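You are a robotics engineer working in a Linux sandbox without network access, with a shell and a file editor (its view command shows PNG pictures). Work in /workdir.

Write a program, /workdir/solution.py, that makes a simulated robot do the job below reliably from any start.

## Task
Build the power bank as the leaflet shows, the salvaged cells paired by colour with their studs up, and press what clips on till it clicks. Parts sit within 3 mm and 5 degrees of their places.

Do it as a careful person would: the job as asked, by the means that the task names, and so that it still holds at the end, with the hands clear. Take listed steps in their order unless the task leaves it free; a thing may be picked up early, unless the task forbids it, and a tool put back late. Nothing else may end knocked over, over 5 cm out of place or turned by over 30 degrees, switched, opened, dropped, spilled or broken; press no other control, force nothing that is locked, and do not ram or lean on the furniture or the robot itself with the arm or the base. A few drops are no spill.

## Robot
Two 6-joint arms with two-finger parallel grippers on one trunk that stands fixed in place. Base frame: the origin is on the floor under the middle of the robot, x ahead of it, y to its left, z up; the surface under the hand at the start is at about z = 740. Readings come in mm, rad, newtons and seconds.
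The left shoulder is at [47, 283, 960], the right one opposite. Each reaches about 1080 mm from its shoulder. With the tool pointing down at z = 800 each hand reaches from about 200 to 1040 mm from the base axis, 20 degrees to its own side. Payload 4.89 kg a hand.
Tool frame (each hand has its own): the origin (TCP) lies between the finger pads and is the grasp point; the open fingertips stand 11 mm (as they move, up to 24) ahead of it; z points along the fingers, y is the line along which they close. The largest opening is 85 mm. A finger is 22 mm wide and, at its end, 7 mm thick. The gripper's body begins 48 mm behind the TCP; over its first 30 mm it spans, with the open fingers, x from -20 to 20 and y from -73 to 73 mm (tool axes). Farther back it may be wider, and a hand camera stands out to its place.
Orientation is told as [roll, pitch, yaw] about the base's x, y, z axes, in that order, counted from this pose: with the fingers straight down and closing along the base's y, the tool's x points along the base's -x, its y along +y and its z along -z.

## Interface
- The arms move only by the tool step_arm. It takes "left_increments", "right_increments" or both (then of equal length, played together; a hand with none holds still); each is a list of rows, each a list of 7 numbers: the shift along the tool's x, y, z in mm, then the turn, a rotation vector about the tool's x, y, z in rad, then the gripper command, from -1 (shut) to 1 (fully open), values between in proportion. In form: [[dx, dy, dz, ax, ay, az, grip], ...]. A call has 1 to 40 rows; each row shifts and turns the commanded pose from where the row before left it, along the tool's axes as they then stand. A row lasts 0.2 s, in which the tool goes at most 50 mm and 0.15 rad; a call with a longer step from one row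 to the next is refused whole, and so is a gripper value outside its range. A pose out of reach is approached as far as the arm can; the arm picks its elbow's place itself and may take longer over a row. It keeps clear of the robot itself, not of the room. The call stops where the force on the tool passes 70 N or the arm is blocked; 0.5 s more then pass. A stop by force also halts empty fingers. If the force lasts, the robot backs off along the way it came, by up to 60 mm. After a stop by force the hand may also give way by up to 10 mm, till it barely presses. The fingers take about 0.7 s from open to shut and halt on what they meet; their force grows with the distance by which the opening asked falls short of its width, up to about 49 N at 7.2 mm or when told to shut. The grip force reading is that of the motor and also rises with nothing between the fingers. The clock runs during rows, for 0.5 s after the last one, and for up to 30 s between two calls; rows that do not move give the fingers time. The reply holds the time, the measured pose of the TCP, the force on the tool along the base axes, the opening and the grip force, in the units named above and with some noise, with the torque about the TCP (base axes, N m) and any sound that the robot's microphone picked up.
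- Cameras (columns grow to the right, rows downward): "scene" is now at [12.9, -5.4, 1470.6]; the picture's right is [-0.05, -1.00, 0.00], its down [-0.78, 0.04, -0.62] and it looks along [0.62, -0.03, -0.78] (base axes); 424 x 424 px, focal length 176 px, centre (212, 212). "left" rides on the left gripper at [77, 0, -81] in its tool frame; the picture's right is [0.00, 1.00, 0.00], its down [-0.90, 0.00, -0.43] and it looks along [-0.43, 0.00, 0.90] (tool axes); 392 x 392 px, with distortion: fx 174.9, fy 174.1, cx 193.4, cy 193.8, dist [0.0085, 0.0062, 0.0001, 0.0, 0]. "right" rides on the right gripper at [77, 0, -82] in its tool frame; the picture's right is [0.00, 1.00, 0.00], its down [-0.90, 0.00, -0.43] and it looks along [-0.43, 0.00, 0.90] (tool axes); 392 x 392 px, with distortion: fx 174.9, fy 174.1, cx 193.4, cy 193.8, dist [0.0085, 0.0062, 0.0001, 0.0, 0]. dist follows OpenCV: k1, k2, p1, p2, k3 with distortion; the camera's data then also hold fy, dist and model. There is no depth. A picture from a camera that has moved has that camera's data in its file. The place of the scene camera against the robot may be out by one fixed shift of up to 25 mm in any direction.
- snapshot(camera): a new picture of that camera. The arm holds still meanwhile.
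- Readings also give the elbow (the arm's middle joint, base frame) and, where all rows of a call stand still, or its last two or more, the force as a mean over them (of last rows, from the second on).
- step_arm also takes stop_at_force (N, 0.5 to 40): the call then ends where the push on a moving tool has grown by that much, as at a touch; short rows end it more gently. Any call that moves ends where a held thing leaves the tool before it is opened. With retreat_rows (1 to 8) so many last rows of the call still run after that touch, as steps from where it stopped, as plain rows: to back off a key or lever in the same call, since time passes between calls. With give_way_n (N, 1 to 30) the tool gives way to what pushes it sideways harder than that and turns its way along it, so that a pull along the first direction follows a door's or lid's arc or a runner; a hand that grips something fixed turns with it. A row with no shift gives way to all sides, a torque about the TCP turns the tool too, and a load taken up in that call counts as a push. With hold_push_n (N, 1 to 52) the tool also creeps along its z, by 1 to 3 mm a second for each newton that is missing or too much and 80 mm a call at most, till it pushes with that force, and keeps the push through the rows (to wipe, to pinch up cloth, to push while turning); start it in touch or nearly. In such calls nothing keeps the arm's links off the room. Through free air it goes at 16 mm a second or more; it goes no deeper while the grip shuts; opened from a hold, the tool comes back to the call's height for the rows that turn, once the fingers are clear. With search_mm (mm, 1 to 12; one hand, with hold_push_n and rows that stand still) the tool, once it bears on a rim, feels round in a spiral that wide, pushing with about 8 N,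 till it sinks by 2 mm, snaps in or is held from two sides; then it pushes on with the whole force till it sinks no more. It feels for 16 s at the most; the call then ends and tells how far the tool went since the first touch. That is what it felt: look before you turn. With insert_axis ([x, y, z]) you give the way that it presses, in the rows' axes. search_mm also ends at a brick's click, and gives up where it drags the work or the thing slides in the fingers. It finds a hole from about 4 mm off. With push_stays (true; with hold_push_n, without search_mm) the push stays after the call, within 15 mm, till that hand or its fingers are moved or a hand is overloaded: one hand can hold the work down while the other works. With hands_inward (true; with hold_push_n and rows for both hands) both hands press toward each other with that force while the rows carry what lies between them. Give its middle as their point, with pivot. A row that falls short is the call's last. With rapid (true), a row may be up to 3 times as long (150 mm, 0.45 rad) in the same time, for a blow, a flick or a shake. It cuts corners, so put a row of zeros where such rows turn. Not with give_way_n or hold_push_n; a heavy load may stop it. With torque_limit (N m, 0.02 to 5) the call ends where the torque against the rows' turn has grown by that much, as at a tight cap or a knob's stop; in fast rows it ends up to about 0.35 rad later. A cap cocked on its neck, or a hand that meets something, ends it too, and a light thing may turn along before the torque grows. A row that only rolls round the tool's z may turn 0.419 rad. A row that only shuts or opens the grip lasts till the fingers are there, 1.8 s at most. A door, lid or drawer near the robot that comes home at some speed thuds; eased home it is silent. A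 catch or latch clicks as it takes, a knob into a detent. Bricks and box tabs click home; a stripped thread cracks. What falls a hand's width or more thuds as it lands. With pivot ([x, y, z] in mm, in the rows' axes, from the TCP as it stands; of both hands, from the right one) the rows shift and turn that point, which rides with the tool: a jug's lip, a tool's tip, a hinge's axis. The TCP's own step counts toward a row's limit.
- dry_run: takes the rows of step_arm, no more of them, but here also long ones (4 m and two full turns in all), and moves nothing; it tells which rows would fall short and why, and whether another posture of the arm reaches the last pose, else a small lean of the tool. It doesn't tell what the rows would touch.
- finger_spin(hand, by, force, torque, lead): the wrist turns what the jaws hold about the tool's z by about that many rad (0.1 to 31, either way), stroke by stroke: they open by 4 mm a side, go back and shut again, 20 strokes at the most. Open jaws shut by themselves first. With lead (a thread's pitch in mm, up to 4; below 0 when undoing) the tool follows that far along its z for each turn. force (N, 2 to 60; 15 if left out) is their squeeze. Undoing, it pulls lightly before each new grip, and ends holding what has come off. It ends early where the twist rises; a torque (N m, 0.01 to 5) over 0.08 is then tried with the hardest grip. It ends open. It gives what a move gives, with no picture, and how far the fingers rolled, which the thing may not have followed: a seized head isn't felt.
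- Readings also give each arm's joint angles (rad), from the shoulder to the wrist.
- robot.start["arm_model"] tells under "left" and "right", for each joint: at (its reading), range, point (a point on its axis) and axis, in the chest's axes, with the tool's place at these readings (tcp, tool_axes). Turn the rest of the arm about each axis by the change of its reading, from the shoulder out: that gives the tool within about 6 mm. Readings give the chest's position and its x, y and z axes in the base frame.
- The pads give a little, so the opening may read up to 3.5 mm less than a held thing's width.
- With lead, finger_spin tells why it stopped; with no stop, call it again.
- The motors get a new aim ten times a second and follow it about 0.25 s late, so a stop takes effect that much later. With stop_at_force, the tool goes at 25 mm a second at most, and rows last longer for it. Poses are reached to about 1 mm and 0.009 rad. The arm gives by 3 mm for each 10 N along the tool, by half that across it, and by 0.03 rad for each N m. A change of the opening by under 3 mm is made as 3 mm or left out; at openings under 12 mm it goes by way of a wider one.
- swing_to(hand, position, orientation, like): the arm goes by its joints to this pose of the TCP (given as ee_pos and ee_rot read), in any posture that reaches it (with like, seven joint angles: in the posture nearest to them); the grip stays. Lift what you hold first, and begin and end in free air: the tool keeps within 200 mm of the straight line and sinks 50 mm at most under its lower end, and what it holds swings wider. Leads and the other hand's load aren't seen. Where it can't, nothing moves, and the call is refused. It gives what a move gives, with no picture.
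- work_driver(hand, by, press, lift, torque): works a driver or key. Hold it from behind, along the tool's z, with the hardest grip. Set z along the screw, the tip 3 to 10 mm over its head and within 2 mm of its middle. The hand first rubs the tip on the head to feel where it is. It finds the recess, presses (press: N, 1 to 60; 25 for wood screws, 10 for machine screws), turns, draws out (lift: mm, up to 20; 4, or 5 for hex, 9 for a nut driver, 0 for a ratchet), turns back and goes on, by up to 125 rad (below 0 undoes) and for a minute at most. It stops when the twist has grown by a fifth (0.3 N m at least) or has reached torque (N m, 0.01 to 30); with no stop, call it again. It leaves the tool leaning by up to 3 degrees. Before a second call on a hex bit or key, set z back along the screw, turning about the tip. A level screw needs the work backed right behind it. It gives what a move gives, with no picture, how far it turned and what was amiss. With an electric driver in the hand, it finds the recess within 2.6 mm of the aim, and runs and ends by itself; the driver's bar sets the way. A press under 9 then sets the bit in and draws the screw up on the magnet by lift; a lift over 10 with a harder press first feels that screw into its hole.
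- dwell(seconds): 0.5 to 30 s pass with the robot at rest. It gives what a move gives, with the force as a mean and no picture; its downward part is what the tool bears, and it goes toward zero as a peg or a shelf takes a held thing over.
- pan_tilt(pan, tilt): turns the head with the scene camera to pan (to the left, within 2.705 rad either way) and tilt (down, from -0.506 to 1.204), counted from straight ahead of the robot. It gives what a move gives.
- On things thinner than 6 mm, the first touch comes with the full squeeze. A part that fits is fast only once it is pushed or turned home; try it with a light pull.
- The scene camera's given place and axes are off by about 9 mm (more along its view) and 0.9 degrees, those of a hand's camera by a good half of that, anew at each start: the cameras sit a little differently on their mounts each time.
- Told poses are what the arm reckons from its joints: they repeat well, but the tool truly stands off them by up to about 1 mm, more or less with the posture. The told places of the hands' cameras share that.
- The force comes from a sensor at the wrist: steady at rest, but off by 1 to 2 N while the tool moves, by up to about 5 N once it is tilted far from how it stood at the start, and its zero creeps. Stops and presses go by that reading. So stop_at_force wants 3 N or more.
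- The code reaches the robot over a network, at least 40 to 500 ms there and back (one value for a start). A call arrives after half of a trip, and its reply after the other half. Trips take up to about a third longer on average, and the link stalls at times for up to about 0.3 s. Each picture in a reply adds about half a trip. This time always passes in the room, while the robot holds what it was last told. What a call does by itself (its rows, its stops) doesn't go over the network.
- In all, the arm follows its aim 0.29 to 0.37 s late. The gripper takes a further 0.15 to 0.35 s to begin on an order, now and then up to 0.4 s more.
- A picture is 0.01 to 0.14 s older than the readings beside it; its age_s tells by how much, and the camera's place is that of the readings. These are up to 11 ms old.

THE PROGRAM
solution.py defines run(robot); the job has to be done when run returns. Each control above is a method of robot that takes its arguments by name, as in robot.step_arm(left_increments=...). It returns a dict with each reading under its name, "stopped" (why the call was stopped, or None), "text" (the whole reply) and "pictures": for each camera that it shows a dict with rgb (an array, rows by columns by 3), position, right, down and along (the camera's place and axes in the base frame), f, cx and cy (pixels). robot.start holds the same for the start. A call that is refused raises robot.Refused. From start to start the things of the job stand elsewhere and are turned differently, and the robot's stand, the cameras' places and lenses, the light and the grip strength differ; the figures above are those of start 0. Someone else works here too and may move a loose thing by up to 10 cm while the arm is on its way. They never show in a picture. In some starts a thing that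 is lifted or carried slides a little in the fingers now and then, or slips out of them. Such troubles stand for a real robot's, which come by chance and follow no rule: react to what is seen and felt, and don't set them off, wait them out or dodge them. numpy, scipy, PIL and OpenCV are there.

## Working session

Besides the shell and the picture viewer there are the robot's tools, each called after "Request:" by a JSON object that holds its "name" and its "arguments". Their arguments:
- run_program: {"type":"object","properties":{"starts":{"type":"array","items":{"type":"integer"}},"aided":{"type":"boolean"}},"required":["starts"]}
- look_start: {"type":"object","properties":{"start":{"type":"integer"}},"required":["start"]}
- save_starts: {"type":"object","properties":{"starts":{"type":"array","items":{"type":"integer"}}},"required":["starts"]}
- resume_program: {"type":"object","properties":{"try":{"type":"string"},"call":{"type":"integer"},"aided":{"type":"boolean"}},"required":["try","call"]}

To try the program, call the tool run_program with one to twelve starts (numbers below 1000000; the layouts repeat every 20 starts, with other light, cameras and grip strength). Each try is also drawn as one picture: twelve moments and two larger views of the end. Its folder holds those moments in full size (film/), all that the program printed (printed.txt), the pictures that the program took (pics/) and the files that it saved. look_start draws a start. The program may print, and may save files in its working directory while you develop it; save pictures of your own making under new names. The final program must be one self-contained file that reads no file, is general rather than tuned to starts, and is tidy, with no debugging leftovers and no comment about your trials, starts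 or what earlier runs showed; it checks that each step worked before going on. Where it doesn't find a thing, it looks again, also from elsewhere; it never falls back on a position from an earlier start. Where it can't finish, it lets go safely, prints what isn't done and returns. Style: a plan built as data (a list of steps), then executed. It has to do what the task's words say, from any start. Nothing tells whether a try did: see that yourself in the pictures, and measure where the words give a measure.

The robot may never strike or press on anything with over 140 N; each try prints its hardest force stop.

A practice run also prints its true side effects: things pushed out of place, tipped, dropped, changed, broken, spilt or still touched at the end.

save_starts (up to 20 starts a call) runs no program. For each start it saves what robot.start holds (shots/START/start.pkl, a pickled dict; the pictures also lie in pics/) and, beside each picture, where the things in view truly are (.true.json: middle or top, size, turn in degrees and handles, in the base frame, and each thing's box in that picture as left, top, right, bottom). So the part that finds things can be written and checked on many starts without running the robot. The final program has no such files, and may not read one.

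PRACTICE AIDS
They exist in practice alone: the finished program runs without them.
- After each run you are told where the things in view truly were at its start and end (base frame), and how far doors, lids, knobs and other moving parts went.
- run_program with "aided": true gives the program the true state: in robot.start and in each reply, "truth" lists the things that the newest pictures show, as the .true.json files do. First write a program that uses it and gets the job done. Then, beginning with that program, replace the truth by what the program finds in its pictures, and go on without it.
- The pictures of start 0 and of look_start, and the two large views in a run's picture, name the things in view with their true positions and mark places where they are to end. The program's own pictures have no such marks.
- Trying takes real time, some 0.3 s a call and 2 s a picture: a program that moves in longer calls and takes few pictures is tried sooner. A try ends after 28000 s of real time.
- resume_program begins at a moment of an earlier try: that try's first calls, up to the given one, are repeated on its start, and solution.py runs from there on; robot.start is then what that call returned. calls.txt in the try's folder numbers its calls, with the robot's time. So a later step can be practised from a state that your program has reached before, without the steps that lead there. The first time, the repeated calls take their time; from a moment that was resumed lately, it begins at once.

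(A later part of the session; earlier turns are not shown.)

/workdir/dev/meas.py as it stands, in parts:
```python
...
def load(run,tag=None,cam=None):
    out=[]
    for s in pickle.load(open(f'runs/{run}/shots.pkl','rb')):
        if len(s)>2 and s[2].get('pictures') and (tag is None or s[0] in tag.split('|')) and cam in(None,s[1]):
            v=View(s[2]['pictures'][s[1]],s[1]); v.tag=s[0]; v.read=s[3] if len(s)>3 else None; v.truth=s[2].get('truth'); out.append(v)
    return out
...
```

```bash
cd /workdir && ls && ls runs && wc -l dev/*.py
```

```text
dev
lg
mont.py
pics
runs
shots
solution.py
start0
up.py
v
002_start0
003_start0
004_start0
005_start0
006_start0
007_start0
008_start0
009_start0
010_start0
011_start0
012_start0
   22 dev/e1.py
   83 dev/geo.py
   43 dev/lib0.py
   46 dev/lib1.py
   35 dev/lib2.py
   17 dev/m1.py
   37 dev/m2.py
   14 dev/m3.py
   62 dev/meas.py
   59 dev/measlib.py
  418 total
```

```bash
cd /workdir && cat dev/geo.py dev/measlib.py
```

```text
import numpy as np, cv2
from scipy.spatial.transform import Rotation
DEG=np.pi/180
def unit(v):
    v=np.asarray(v,float); return v/np.linalg.norm(v,axis=-1,keepdims=True)
def pose(p=(0,0,0),R=None):
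    T=np.eye(4); T[:3,3]=p
    if R is not None: T[:3,:3]=R
    return T
def rot(v): return Rotation.from_rotvec(v).as_matrix()
def rotvec(R): return Rotation.from_matrix(R[:3,:3]).as_rotvec()
def inv(T): return pose(-T[:3,:3].T@T[:3,3],T[:3,:3].T)
def apply(T,P): return np.asarray(P,float)@T[:3,:3].T+T[:3,3]
def rect(x,y,sx,sy,r=0):
    if not r: return np.array([[x+sx/2,y+sy/2],[x-sx/2,y+sy/2],[x-sx/2,y-sy/2],[x+sx/2,y-sy/2]])
    out=[]
    for k,(a,b) in enumerate(((1,1),(-1,1),(-1,-1),(1,-1))):
        for t in (k+np.linspace(0,1,4))*np.pi/2:
            out.append([x+a*(sx/2-r)+r*np.cos(t),y+b*(sy/2-r)+r*np.sin(t)])
    return np.array(out)
def circle(x,y,r,n=24):
    t=np.arange(n)*2*np.pi/n
    return np.c_[x+r*np.cos(t),y+r*np.sin(t)]
class Prism:
    def __init__(s,outline,z0,z1,colour=None,frame=np.eye(4),edges=True):
        n=len(outline); lo=np.c_[outline,np.full(n,z0)]; hi=np.c_[outline,np.full(n,z1)]
        d=np.roll(outline,-1,0)-outline; side=np.c_[unit(np.c_[d[:,1],-d[:,0]]),np.zeros(n)]
        up=np.array([0,0,1.]); R=frame[:3,:3]; s.colour=colour; s.flat=z0==z1
        s.corners=apply(frame,np.r_[lo,hi])
        s.normals=np.r_[side,[up,-up]]@R.T
        s.offsets=(s.normals*s.corners[[*range(n),n,0]]).sum(1)
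        E=[]
        for i in range(n):
            j=(i+1)%n
            if s.flat: E.append((hi[i],hi[j],up,up,0)); continue
            E+=[(hi[i],hi[j],up,side[i],0),(lo[i],lo[j],-up,side[i],0),(lo[i],hi[i],side[i-1],side[i],side[i-1]@side[i]>.5)]
        s.edges=[(apply(frame,a),apply(frame,b),R@n1,R@n2,sm) for a,b,n1,n2,sm in E] if edges else []
    def hides(s,eye,P,margin=0.):
        num=s.offsets+margin-s.normals@eye; den=(P-eye)@s.normals.T
        den=np.where(np.abs(den)<1e-9,1e-9,den); t=num/den
        enter=np.where(den<0,t,0).max(1); leave=np.where(den>0,t,1).min(1)
        return enter<np.minimum(leave,1)
class Shape:
    def __init__(s,prisms,spacing=1.5):
        s.prisms=prisms; s.solids=[p for p in prisms if not p.flat]; rows=[]
        for k,p in enumerate(prisms):
            for a,b,n1,n2,sm in p.edges:
                L=np.linalg.norm(b-a); n=max(1,int(L/spacing+.237))
                for t in (np.arange(n)+.5)/n: rows.append([*(a+t*(b-a)),*((b-a)/L),*n1,*n2,sm,k])
        A=np.array(rows); s.P,s.t,s.n1,s.n2,s.smooth,s.owner=A[:,:3],A[:,3:6],A[:,6:9],A[:,9:12],A[:,12]>0,A[:,13].astype(int)
    def visible(s,eye):
        v=unit(eye-s.P); a=(v*s.n1).sum(1); b=(v*s.n2).sum(1)
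        outline=(a>0)!=(b>0)
        ok=outline|((a>0)&(b>0)&~s.smooth)
        for p in s.solids:
            i=np.flatnonzero(ok); ok[i[p.hides(eye,s.P[i],-.15)]]=False
        return ok,outline
class View:
    def __init__(s,pic,name=''):
        s.name=name; s.rgb=pic['rgb']; s.img=cv2.GaussianBlur(pic['rgb'].astype(np.float32),(0,0),.5)
        u,_,w=np.linalg.svd(np.c_[pic['right'],pic['down'],pic['along']])
        s.told=pose(pic['position'],u@w); s.T=s.told
        s.f=np.array([pic['f'],pic.get('fy',pic['f'])]); s.c=np.array([pic['cx'],pic['cy']])-PIX0
        s.dist=np.asarray(pic.get('dist',np.zeros(5)),float)
    def project(s,P):
        Q=(np.asarray(P,float)-s.T[:3,3])@s.T[:3,:3]; z=np.maximum(Q[...,2],1e-3); x=Q[...,0]/z; y=Q[...,1]/z
        k1,k2,p1,p2,k3=s.dist; r=np.minimum(x*x+y*y,4); k=1+r*(k1+r*(k2+r*k3))
        return np.stack([x*k+2*p1*x*y+p2*(r+2*x*x),y*k+p1*(r+2*y*y)+2*p2*x*y],-1)*s.f+s.c
    def sample(s,uv):
        return cv2.remap(s.img,uv[...,0].astype(np.float32),uv[...,1].astype(np.float32),cv2.INTER_CUBIC,borderMode=cv2.BORDER_REPLICATE)
PIX0=0.0
def find_edges(v,P,t,reach,thr=4):
    uv=v.project(P); d=unit(v.project(P+.5*t)-uv+1e-9); n=np.c_[-d[:,1],d[:,0]]
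    o=np.arange(-reach-1,reach+1.01,.25)
    prof=sum(v.sample(uv[:,None]+o[None,:,None]*n[:,None]+k*d[:,None]) for k in(-.7,0,.7))/3
    g=np.linalg.norm(prof[:,4:]-prof[:,:-4],axis=2); o=o[2:-2]
    pk=(g[:,1:-1]>=g[:,:-2])&(g[:,1:-1]>g[:,2:])
    sc=np.where(pk,g[:,1:-1]*np.exp(-.5*(o[1:-1]/(.7*reach))**2),0); k=sc.argmax(1)+1; i=np.arange(len(P))
    a,b,c=g[i,k-1],g[i,k],g[i,k+1]
    off=o[k]+.25*np.clip(.5*(a-c)/np.minimum(a-2*b+c,-1e-6),-1,1)
    st=np.where(sc.max(1)>0,b,0)
    H,W=v.rgb.shape[:2]; st[(uv<3).any(1)|(uv[:,0]>W-4)|(uv[:,1]>H-4)]=0
    return uv+off[:,None]*n,n,np.where(st>thr,st,0)
def twist(x): return pose(x[:3],rot(np.array(x[3:6])/100))
def load(run,tag=None,cam=None):
    out=[]
    for s in pickle.load(open(f'runs/{run}/shots.pkl','rb')):
        if len(s)>2 and s[2].get('pictures') and (tag is None or s[0] in tag.split('|')) and cam in(None,s[1]):
            v=View(s[2]['pictures'][s[1]],s[1]); v.tag=s[0]; v.read=s[3] if len(s)>3 else None; v.truth=s[2].get('truth'); out.append(v)
    return out
def fit(views,build,x0,T0,mounts,free_mount=(),free_pose=(0,1,2,3,4,5),reaches=(6,4,3,2,2,1.5,1.5),fixed=(),mask=None,verbose=True,sil=None):
    names=[k for k in x0 if k not in fixed]; x=dict(x0); T=T0.copy(); mounts=dict(mounts)
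    for reach in reaches:
        sh=build(x); rows=[];res=[];wt=[]
        dS=[build({**x,k:x[k]+1e-3}) for k in names]; per=[]
        for v in views:
            v.T=v.told@mounts[v.name]
            ok,ol=sh.visible(apply(inv(T),v.T[:3,3]))
            if sil: ok=ok&silhouette(sh,T,v,ok,ol,sil)
            P=apply(T,sh.P[ok])
            q,n,st=find_edges(v,P,sh.t[ok]@T[:3,:3].T,reach)
            if mask: st=st*mask(v,q)
            uv=v.project(P); r=((uv-q)*n).sum(1)
            g=np.stack([((v.project(P+e*.01)-uv)*n).sum(1)/.01 for e in np.eye(3)],1)
            J=[np.c_[g,np.cross(P-T[:3,3],g)/100][:,list(free_pose)]]
            for m in free_mount:
                gc=g@v.T[:3,:3]; Pc=apply(inv(v.T),P); J.append(-np.c_[gc,np.cross(Pc,gc)/100]*(m==v.name))
            for d in dS: J.append((((d.P[ok]-sh.P[ok])@T[:3,:3].T*g).sum(1)/1e-3)[:,None])
            w=np.minimum(st/25,1)/(1+(r/(.25*reach))**2)
            rows.append(np.hstack(J));res.append(r);wt.append(w); v.dbg=(uv,q,st); per.append(np.sqrt((w*r*r).sum()/max(w.sum(),1e-6)))
        J=np.vstack(rows);r=np.concatenate(res);w=np.concatenate(wt)
        H=J.T@(J*w[:,None])+np.eye(J.shape[1])*.05; dx=-np.linalg.solve(H,J.T@(w*r)); sd=np.sqrt(np.diag(np.linalg.inv(H)))*.5
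        d=np.zeros(6); k=len(free_pose); d[list(free_pose)]=dx[:k]
        T=pose(T[:3,3]+d[:3],rot(d[3:]/100)@T[:3,:3])
        for m in free_mount: mounts[m]=mounts[m]@twist(dx[k:k+6]); k+=6
        for nm in names: x[nm]+=dx[k];k+=1
    if verbose:
        print('rms',np.round(per,2),'pos',T[:3,3].round(2),'eul',Rotation.from_matrix(T[:3,:3]).as_euler('xyz',True).round(2))
        print(' '.join(f'{k}={x[k]:.2f}({s:.2f})' for k,s in zip(names,sd[len(sd)-len(names):])))
        for m in free_mount: print(m,mounts[m][:3,3].round(2),(rotvec(mounts[m])/DEG).round(2))
    return T,x,mounts
def draw(views,out='v/a.png',half=90,scale=3,cols=3,centre=None):
    ims=[]
    for v in views:
        uv,q,st=v.dbg; c=np.round(uv.mean(0) if centre is None else v.project(centre)).astype(int)
        M=np.array([[scale,0,(half-c[0])*scale],[0,scale,(half-c[1])*scale]],float)
        im=cv2.warpAffine(v.rgb[:,:,::-1].copy(),M,(2*half*scale,)*2,flags=cv2.INTER_CUBIC)
        im=(255*(im/255.)**.75).astype(np.uint8)
        for p,s in zip(uv,st):
            a=np.round(M@[*p,1]).astype(int)
            if 0<=a.min() and a.max()<im.shape[0]-1: im[a[1]:a[1]+1+(scale>4),a[0]:a[0]+1+(scale>4)]=(0,255,255) if s>0 else (255,0,255)
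        ims.append(im)
    while len(ims)%cols: ims.append(ims[0]*0)
    cv2.imwrite(out,np.vstack([np.hstack(ims[i:i+cols]) for i in range(0,len(ims),cols)]))
def nofingers(v,q): return ~((q[:,1]>222)&((q[:,0]<145)|(q[:,0]>245)))&(q[:,1]<320)

def silhouette(sh,T,v,ok,ol,keep):
    eye=apply(inv(T),v.T[:3,3]); out=unit(np.cross(sh.t,sh.P-eye)); out*=np.sign((out*(sh.n1+sh.n2)).sum(1))[:,None]
    Q=sh.P+out*.3; Q=eye+(Q-eye)*3
    free=ol.copy()
    for p in sh.solids: free&=~p.hides(eye,Q)
    return free|np.array([p.flat for p in sh.prisms])[sh.owner]
```

```bash
cd /workdir && cat dev/lib1.py dev/lib2.py dev/e1.py; ls runs/012_start0 runs/012_start0/pics | head -60
```

```text
import pickle
LOG=open('log.txt','w')
def log(*a): print(*[np.round(x,2).tolist() if isinstance(x,(np.ndarray,float,list)) else x for x in a],file=LOG,flush=True)
DOWN=np.diag([-1.,1.,-1.])
def rpy(r,p,y): return Rotation.from_euler('xyz',[r,p,y],degrees=True).as_matrix()@DOWN
def tip(w): return 24.1-57+np.sqrt(57**2-(w/2-6)**2)
SH=[]
class Hand:
    def __init__(s,robot,side):
        s.r=robot;s.side=side;s.take(robot.start);s.cmd=s.T.copy();s.open=85
    def take(s,r):
        s.last=r;h=s.side
        s.T=pose(r[h+'_ee_pos'],Rotation.from_euler('xyz',r[h+'_ee_rot']).as_matrix()@DOWN); s.w=r[h+'_gripper_width'];s.F=r[h+'_force']
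    def say(s,tag):
        r=s.last; extra=[l for l in r['text'].split('\n') if not l.startswith(('left','right','chest','head','time'))]
        log(tag,s.T[:3,3],(rotvec(s.T[:3,:3]@DOWN)/DEG),'F',s.F,'w',s.w,'ff',r[s.side+'_finger_force'],'t',r['time'],' | '.join(extra))
    def call(s,rows,**k):
        s.take(s.r.step_arm(**{s.side+'_increments':rows},**k))
    def move(s,T,w=None,step=40,turn=.14,**k):
        if w is not None:s.open=w
        g=s.open/42.5-1; d=T[:3,3]-s.cmd[:3,3]; rv=rotvec(inv(s.cmd)@T)
        n=max(1,int(np.ceil(max(np.linalg.norm(d)/step,np.linalg.norm(rv)/turn)))); R=s.cmd[:3,:3];rows=[]
        for i in range(n):
            rows.append([*map(float,R.T@d/n),*map(float,rv/n),g]);R=R@rot(rv/n)
        for i in range(0,n,40):
            s.call(rows[i:i+40],**k)
            if s.last['stopped']:break
        s.cmd=T.copy()
        if s.last['stopped'] or np.linalg.norm(s.T[:3,3]-T[:3,3])>2.5:
            if not k: s.say('SHORT of %s'%T[:3,3].round(0))
            s.cmd=pose(s.T[:3,3],T[:3,:3] if k else s.T[:3,:3])
    def to(s,p,R=None,**k): s.move(pose(p,s.cmd[:3,:3] if R is None else R),**k)
    def by(s,d,**k): s.to(s.cmd[:3,3]+d,**k)
    def grip(s,w):
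        s.open=w; s.call([[0,0,0,0,0,0,w/42.5-1]]*2)
    def push(s,f,n=5,**k):
        s.call([[0,0,0,0,0,0,s.open/42.5-1]]*n,hold_push_n=f,**k); s.cmd=pose(s.T[:3,3],s.cmd[:3,:3])
    def snap(s,tag=''):
        r=s.r.snapshot(camera=s.side); SH.append((tag,s.side,r,s.last)); pickle.dump(SH,open('shots.pkl','wb'))
        s.truth=r.get('truth'); return r
    def look(s,target,dist,R,tag='',off=-20):
        c=np.array(target)-R@(np.array([-.431,0,.902])*dist+np.array([-.902,0,-.431])*off)
        s.to(c-R@[77,0,-81.5],R); return s.snap(tag)
def tell(h,*names):
    for t in h.truth:
        if any(n in t['name'] for n in names): log('  truth',t['name'],t['centre'],t['yaw'],t['tilt'],t['foot_top_z'])
MOUNT={'left':pose([-2.02,-6.79,-3.79],rot(np.array([-.52,.07,-.22])*DEG)),'right':pose([-.71,-3.83,-5.67],rot(np.array([-.43,.15,-.36])*DEG))}
def Rz(a): return rot([0,0,a*DEG])
def basemodel(x):
    P=[Prism(rect(0,0,126,58,3),0,17),Prism(rect(0,0,121,52,2),17,22)]
    for i in range(3):
        for s in(-1,1): P.append(Prism(circle(-44+i*27,s*13.5,9.2),22,68,edges=False))
    return Shape(P)
def findbase(h,B):
    vs=[]
    for yaw in (-25,25):
        r=h.look(B[:3,3]+[0,0,30],215,rpy(0,0,yaw),'base'); vs.append(View(r['pictures'][h.side],h.side))
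    T,_,_=fit(vs,basemodel,{},B,MOUNT,free_pose=(0,1,5),sil=True,mask=nofingers,verbose=False)
    log('base',T[:3,3],rotvec(T)/DEG); return T
def G(p,z,y): return pose(p,np.c_[np.cross(y,z),y,z])
def back(T,d): return T@pose([0,0,-d])
def up(T,d): return pose([0,0,d])@T
def pick(h,T,w,d=40):
    h.move(up(T,110),w); h.move(back(T,d)); h.move(T,step=15); h.grip(0); h.say('grip'); h.move(up(T,110))
def seat(h,T,tag,force=35,search=3):
    h.move(up(T,60)); h.move(up(T,12)); h.snap(tag+' hover'); log('goal',T[:3,3])
    h.by([0,0,-20],step=2,stop_at_force=5); h.say(tag+' touch')
    for f in (10,20,30,40):
        h.by([0,0,-18],step=1.5,stop_at_force=f); h.say(tag+' press %d'%f)
        if 'click' in h.last['text']: break
def views(h,c,tag,names=()):
    for yaw,p in((-50,-25),(0,-25),(50,-25),(0,20)): h.look(c,150,rpy(0,p,yaw),tag)
    tell(h,*names)
def seat(h,T,tag,forces=(10,20,30,40),hover=12):
    h.move(up(T,60)); h.move(up(T,hover)); h.snap(tag+' hover'); log('goal',T[:3,3])
    h.by([0,0,-hover-8],step=2,stop_at_force=5); h.say(tag+' touch')
    for f in forces:
        h.by([0,0,-28],step=1.5,stop_at_force=f); h.say(tag+' press %d'%f)
        if 'heard' in h.last['text']: break
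def via(h,T,yaw0):
    h.to(T[:3,3],rpy(0,0,yaw0)); h.move(T)
def run(robot):
    L=Hand(robot,'left');R=Hand(robot,'right')
    L.to([600,50,950],rpy(0,0,0),w=85)
    B=findbase(L,pose([655,-1,746],Rz(-89)))
    g0=G([0,0,3+tip(12)],[0,0,-1],[0,1,0])
    for k in range(3):
        L.to([480,160,900],rpy(0,0,0),w=28); L.snap('pre'); tell(L,'fuse'); t=[t for t in L.truth if 'fuse' in t['name']][0]
        P=pose([*t['centre'][:2],740],Rz(t['yaw'])); g=g0@pose(R=Rz(180)) if (P@g0)[0,0]>0 else g0
        for d in (110,70,40,20):
            L.move(up(P@g,d)); L.snap('approach'); log(d); tell(L,'fuse')
        L.move(P@g); L.grip(0); L.say('grip'); L.by([0,0,110])
        if L.w>5: break
    L.to([600,0,950])
    for dx,dy in ((-3,3),(0,2),(-1.5,0),(0,0)):
        S=B@pose([30.5+dx,dy,74])@g; S=S@pose(R=Rz(180)) if S[1,0]>0 else S
        seat(L,S,'fuse %s %s'%(dx,dy),forces=(20,40))
        if 'heard' in L.last['text']: break
    L.grip(26); L.by([0,0,60]); L.to(L.cmd[:3,3],rpy(0,0,0),w=85); views(L,apply(B,[30,0,75]),'fuse in',['fuse','plate','base','power board'])
    for yaw in(-80,80): L.look([640,180,750],170,rpy(0,-20,yaw),'nests')
    L.look([640,180,750],170,rpy(0,20,0),'nests')
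    L.to([520,300,1000],rpy(0,0,0))
    for yaw in(-60,0,60): R.look([570,-140,750],150,rpy(0,-15,yaw),'nests')
runs/012_start0:
calls.txt
film
film.png
log.txt
pics
printed.txt
shots.pkl
solution.py

runs/012_start0/pics:
251_left.json
251_left.png
254_left.json
254_left.png
256_left.json
256_left.png
258_left.json
258_left.png
260_left.json
260_left.png
262_left.json
262_left.png
264_left.json
264_left.png
266_left.json
266_left.png
272_left.json
272_left.png
274_left.json
274_left.png
276_left.json
276_left.png
278_left.json
278_left.png
280_left.json
280_left.png
288_left.json
288_left.png
294_left.json
294_left.png
301_left.json
301_left.png
307_left.json
307_left.png
316_left.json
316_left.png
318_left.json
318_left.png
320_left.json
320_left.png
323_left.json
323_left.png
325_left.json
325_left.png
327_left.json
327_left.png
329_left.json
329_left.png
332_right.json
```

```bash
cd /workdir && cat runs/012_start0/log.txt | tail -40 | cut -c1-260; cat mont.py; ls runs/012_start0/pics | tail -8; cat lg
```

```text
110
  truth red fuse link [423.0, 119.0, 744.0] -153.0 0 [740.0, 748.0]
70
  truth red fuse link [423.0, 119.0, 744.0] -153.0 0 [740.0, 748.0]
40
  truth red fuse link [423.0, 119.0, 744.0] -153.0 0 [740.0, 748.0]
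20
  truth red fuse link [409.0, 217.0, 744.0] -150.0 0 [740.0, 748.0]
grip [424.6, 120.6, 766.4] [-0.23, -0.05, 26.59] F [0.0, -0.4, -0.3] w 0.0 ff 35.8 t 387.5 
  truth red fuse link [409.0, 217.0, 744.0] -150.0 0 [740.0, 748.0]
SHORT of [409. 217. 877.] [410.7, 218.7, 876.4] [-0.25, -0.19, 29.68] F [0.3, -0.4, -0.5] w 28.0 ff 0.0 t 393.4 
110
  truth red fuse link [409.0, 217.0, 744.0] -150.0 0 [740.0, 748.0]
70
  truth red fuse link [409.0, 217.0, 744.0] -150.0 0 [740.0, 748.0]
40
  truth red fuse link [409.0, 217.0, 744.0] -150.0 0 [740.0, 748.0]
20
  truth red fuse link [409.0, 217.0, 744.0] -150.0 0 [740.0, 748.0]
grip [408.9, 216.5, 767.1] [0.39, 0.11, 30.08] F [-0.1, -0.5, 0.0] w 12.0 ff 48.6 t 402.6 
goal [658.33, -28.59, 847.1]
fuse -3 3 touch [658.3, -28.5, 849.1] [-0.0, 0.18, 91.1] F [0.0, -0.5, 0.5] w 12.0 ff 49.2 t 413.8 stopped in row 7 (left hand): the force on the tool changed by as much as was asked; the commanded pose now lies on the row's line, as far along as the tool got
fuse -3 3 press 20 [658.8, -28.7, 849.0] [-0.32, 0.04, 90.99] F [-0.5, -0.2, 0.6] w 12.0 ff 49.1 t 416.4 stopped in row 9 (left hand): the force on the tool changed by as much as was asked; the commanded pose now lies on the row's line, as far along as the too
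fuse -3 3 press 40 [659.7, -29.1, 845.9] [-0.23, -0.05, 90.93] F [-1.2, 0.6, 4.0] w 12.0 ff 49.0 t 420.6 stopped in row 17 (left hand): the force on the tool changed by as much as was asked; the commanded pose now lies on the row's line, as far along as the to
goal [657.37, -31.6, 847.1]
fuse 0 2 touch [656.4, -31.7, 847.1] [0.5, -0.13, 90.99] F [-0.2, -1.3, 1.9] w 12.0 ff 48.4 t 426.8 stopped in row 9 (left hand): the force on the tool changed by as much as was asked; the commanded pose now lies on the row's line, as far along as the tool got
fuse 0 2 press 20 [656.4, -31.6, 846.5] [0.32, -0.13, 90.99] F [0.0, -1.4, 2.4] w 12.0 ff 49.1 t 429.5 stopped in row 9 (left hand): the force on the tool changed by as much as was asked; the commanded pose now lies on the row's line, as far along as the tool 
fuse 0 2 press 40 [656.9, -31.6, 846.2] [-0.04, -0.41, 91.04] F [-1.1, -0.7, 4.1] w 12.0 ff 48.8 t 433.6 stopped in row 16 (left hand): the force on the tool changed by as much as was asked; the commanded pose now lies on the row's line, as far along as the to
goal [655.35, -30.13, 847.1]
fuse -1.5 0 touch [654.2, -29.2, 846.0] [0.36, -0.09, 90.99] F [-0.4, 0.1, 0.6] w 12.0 ff 48.9 t 439.7 stopped in row 9 (left hand): the force on the tool changed by as much as was asked; the commanded pose now lies on the row's line, as far along as the tool 
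fuse -1.5 0 press 20 [654.5, -29.3, 845.9] [0.09, 0.27, 90.93] F [-0.8, 0.4, 0.7] w 12.0 ff 48.4 t 442.3 stopped in row 9 (left hand): the force on the tool changed by as much as was asked; the commanded pose now lies on the row's line, as far along as the too
fuse -1.5 0 press 40 [655.0, -29.7, 845.7] [-0.45, -0.0, 90.93] F [-0.8, 0.2, 2.0] w 12.0 ff 49.4 t 446.2 stopped in row 15 (left hand): the force on the tool changed by as much as was asked; the commanded pose now lies on the row's line, as far along as the t
goal [655.37, -31.63, 847.1]
fuse 0 0 touch [654.5, -31.4, 846.1] [0.27, -0.09, 90.93] F [-0.8, -0.2, 0.6] w 12.0 ff 48.8 t 452.4 stopped in row 9 (left hand): the force on the tool changed by as much as was asked; the commanded pose now lies on the row's line, as far along as the tool go
fuse 0 0 press 20 [654.8, -31.5, 846.0] [-0.0, 0.18, 90.87] F [-0.8, 0.1, 0.9] w 12.0 ff 48.7 t 455.1 stopped in row 9 (left hand): the force on the tool changed by as much as was asked; the commanded pose now lies on the row's line, as far along as the tool g
fuse 0 0 press 40 [655.6, -32.0, 846.0] [-0.18, 0.18, 90.81] F [-1.0, 0.3, 3.0] w 12.0 ff 48.2 t 459.0 stopped in row 15 (left hand): the force on the tool changed by as much as was asked; the commanded pose now lies on the row's line, as far along as the tool
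  truth white contact plate [657.0, 14.0, 814.0] -88.0 0 [809.0, 820.0]
  truth blue power board [660.0, -50.0, 789.0] -88.0 0 [756.0, 822.0]
  truth red fuse link [655.0, -30.0, 825.0] -76.0 12 [820.0, 830.0]
  truth power bank base [658.0, -3.0, 757.0] -88.0 0 [746.0, 768.0]
import sys,cv2,numpy as np
# mont.py out cols scale rot files...
out,cols,s,rot=sys.argv[1],int(sys.argv[2]),float(sys.argv[3]),sys.argv[4]
crop=None
fs=sys.argv[5:]
if fs[0].startswith('c='): crop=list(map(int,fs[0][2:].split(','))); fs=fs[1:]
ims=[]
for f in fs:
    im=cv2.imread(f)
    if crop: im=im[crop[1]:crop[3],crop[0]:crop[2]]
    if rot=='r': im=im[::-1,::-1]
    im=cv2.resize(im,None,fx=s,fy=s,interpolation=cv2.INTER_CUBIC if s>1 else cv2.INTER_AREA)
    cv2.putText(im,f.split('/')[-1][:-4],(2,12),0,0.45,(0,255,255),1)
    ims.append(im)
h=max(i.shape[0] for i in ims);w=max(i.shape[1] for i in ims)
rows=(len(ims)+cols-1)//cols
M=np.zeros((rows*h,cols*w,3),np.uint8)
for k,i in enumerate(ims): M[k//cols*h:k//cols*h+i.shape[0],k%cols*w:k%cols*w+i.shape[1]]=i
cv2.imwrite(out,M)
329_left.json
329_left.png
332_right.json
332_right.png
334_right.json
334_right.png
337_right.json
337_right.png
#!/bin/bash
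cat $(ls -d /workdir/runs/* | tail -${1:-1} | head -1)/log.txt | sed 's/the commanded pose now lies[^|]*//; s/the force on the tool changed by as much as was asked//; s/stopped in row/STOP/; s/ (left hand)//;s/ (right hand)//' | cut -c1-${2:-330}
```

```bash
cd /workdir && P=runs/012_start0/pics; python mont.py v/a.png 2 3 r c=110,90,280,260 $P/316_left.png $P/318_left.png $P/320_left.png $P/323_left.png
```

```text
(no output)
```

View /workdir/v/a.png

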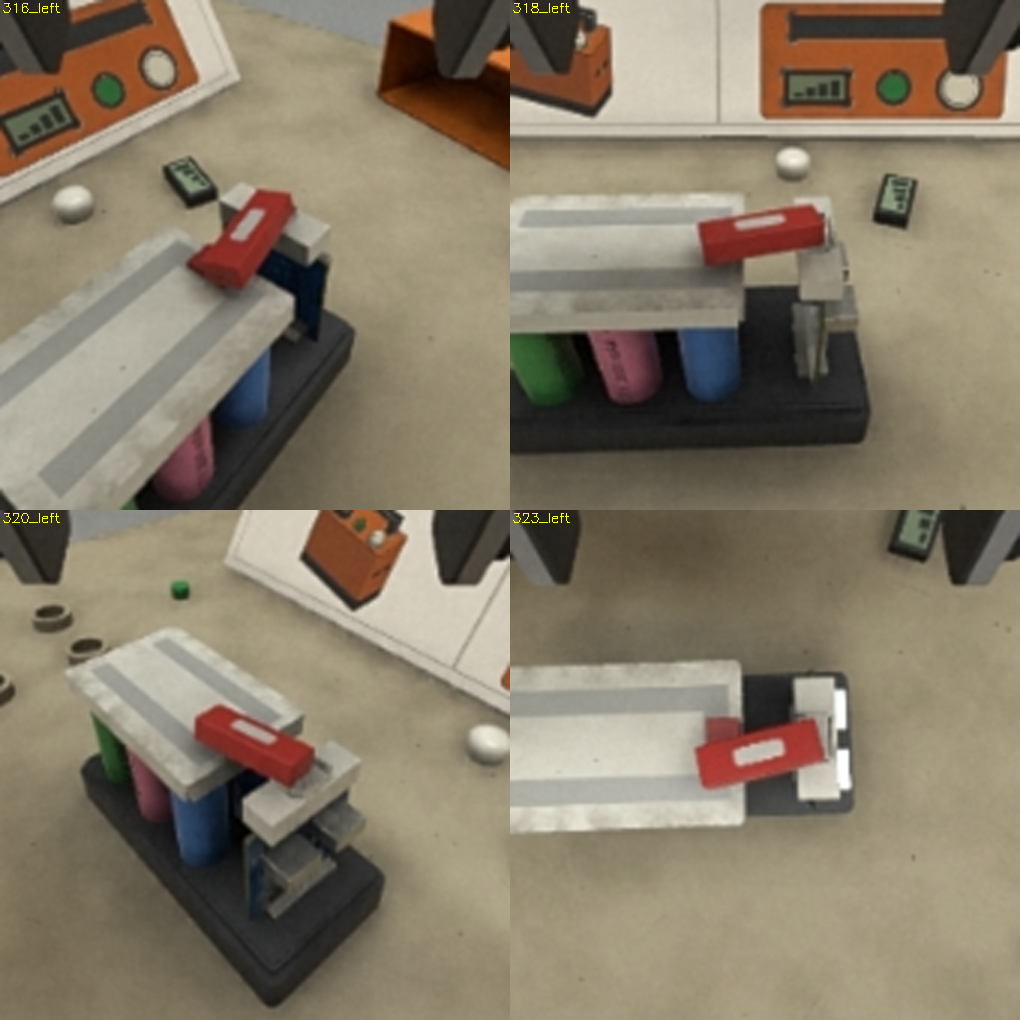

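```bash
cd /workdir && cat > /tmp/a.py <<'E'
import pickle,sys
for run in ['009_start0','010_start0','012_start0']:
    for i,s in enumerate(pickle.load(open(f'runs/{run}/shots.pkl','rb'))):
        print(run,i,s[0],s[1],end=' ; ')
    print()
E
python /tmp/a.py; ls runs/009_start0/pics | grep png | tr '\n' ' '; cat dev/meas.py | head -5; cat dev/m3.py
```

```text
009_start0 0 base left ; 009_start0 1 base left ; 009_start0 2 held right ; 009_start0 3 handover left ; 009_start0 4 given right ; 009_start0 5 held left ; 009_start0 6 board hover left ; 009_start0 7 board in left ; 009_start0 8 board in left ; 009_start0 9 board in left ; 009_start0 10 board in left ; 009_start0 11 base left ; 009_start0 12 base left ; 009_start0 13 plate under right ; 009_start0 14 plate hover left ; 009_start0 15 plate in left ; 009_start0 16 plate in left ; 009_start0 17 plate in left ; 009_start0 18 plate in left ; 
010_start0 0 base left ; 010_start0 1 base left ; 010_start0 2 fuse hover left ; 010_start0 3 fuse in left ; 010_start0 4 fuse in left ; 010_start0 5 fuse in left ; 010_start0 6 fuse in left ; 010_start0 7 base left ; 010_start0 8 base left ; 010_start0 9 held right ; 010_start0 10 handover left ; 010_start0 11 given right ; 010_start0 12 held left ; 010_start0 13 cover above left ; 010_start0 14 cover on left ; 010_start0 15 cover on left ; 010_start0 16 cover on left ; 010_start0 17 cover on left ; 010_start0 18 cover on left ; 010_start0 19 cover on left ; 
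012_start0 0 base left ; 012_start0 1 base left ; 012_start0 2 pre left ; 012_start0 3 approach left ; 012_start0 4 approach left ; 012_start0 5 approach left ; 012_start0 6 approach left ; 012_start0 7 pre left ; 012_start0 8 approach left ; 012_start0 9 approach left ; 012_start0 10 approach left ; 012_start0 11 approach left ; 012_start0 12 fuse -3 3 hover left ; 012_start0 13 fuse 0 2 hover left ; 012_start0 14 fuse -1.5 0 hover left ; 012_start0 15 fuse 0 0 hover left ; 012_start0 16 fuse in left ; 012_start0 17 fuse in left ; 012_start0 18 fuse in left ; 012_start0 19 fuse in left ; 012_start0 20 nests left ; 012_start0 21 nests left ; 012_start0 22 nests left ; 012_start0 23 nests right ; 012_start0 24 nests right ; 012_start0 25 nests right ; 
162_left.png 165_left.png 167_left.png 177_right.png 180_left.png 185_right.png 186_left.png 192_left.png 203_left.png 206_left.png 208_left.png 210_left.png 212_left.png 214_left.png 225_right.png 230_left.png 241_left.png 243_left.png 246_left.png 248_left.png import sys,pickle; sys.path.insert(0,'dev')
from geo import *
import geo
def twist(x): return pose(x[:3],rot(np.array(x[3:6])/100))
def load(run,tag=None,cam=None):
from meas import *
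np.set_printoptions(suppress=True)
M=pickle.load(open('dev/M0.pkl','rb'))
def Rz(a): return rot([0,0,a*DEG])
def cover(x):
    H=x['H'];h=H+x['rh']
    return Shape([Prism(rect(0,0,x['L'],x['W'],3),0,H),Prism(circle(x['lx'],x['ly'],x['lr']),H,h),Prism(circle(x['bx'],x['by'],x['br']),H,h),Prism(circle(x['lx'],x['ly'],x['li']),h,h),Prism(circle(x['bx'],x['by'],x['bi']),h,h)],1)
V=load('010_start0','cover on')[3:]
T,x,_=fit(V,cover,dict(L=126,W=58,H=70.4,lx=40,ly=-13,lr=13,li=10.7,bx=6,by=-13,br=10,bi=7.7,rh=2),pose([657,-2,762],Rz(-89)),M,reaches=(2,1.5,1.2,1,1),free_pose=(0,1,5),mask=nofingers,fixed=['rh'])
g=np.mgrid[32:-32:-.1,-66:66:.1]; P=apply(T,np.stack([g[1],g[0],g[0]*0+x['H']+1.5],-1))
im=np.ascontiguousarray(np.clip(sum(v.sample(v.project(P))[:,:,::-1] for v in V)/3,0,255).astype(np.uint8))
def box(x,y,sx,sy): cv2.rectangle(im,(int((x-sx/2+66)*10),int((32-y-sy/2)*10)),(int((x+sx/2+66)*10),int((32-y+sy/2)*10)),(255,255,0))
box(0,16,96,12); box(-34,-13,34,18); box(6,-13,14,14); box(40,-13,20,20); box(0,0,126,58)
cv2.imwrite('v/b.png',im)
```

```bash
cd /workdir && P=runs/009_start0/pics; python mont.py v/a.png 3 4 r c=150,130,235,215 $P/203_left.png $P/206_left.png $P/208_left.png $P/210_left.png $P/241_left.png $P/243_left.png $P/246_left.png $P/248_left.png runs/010_start0/pics/$(ls runs/010_start0/pics | grep png | sed -n 4p)
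```

```text
(no output)
```

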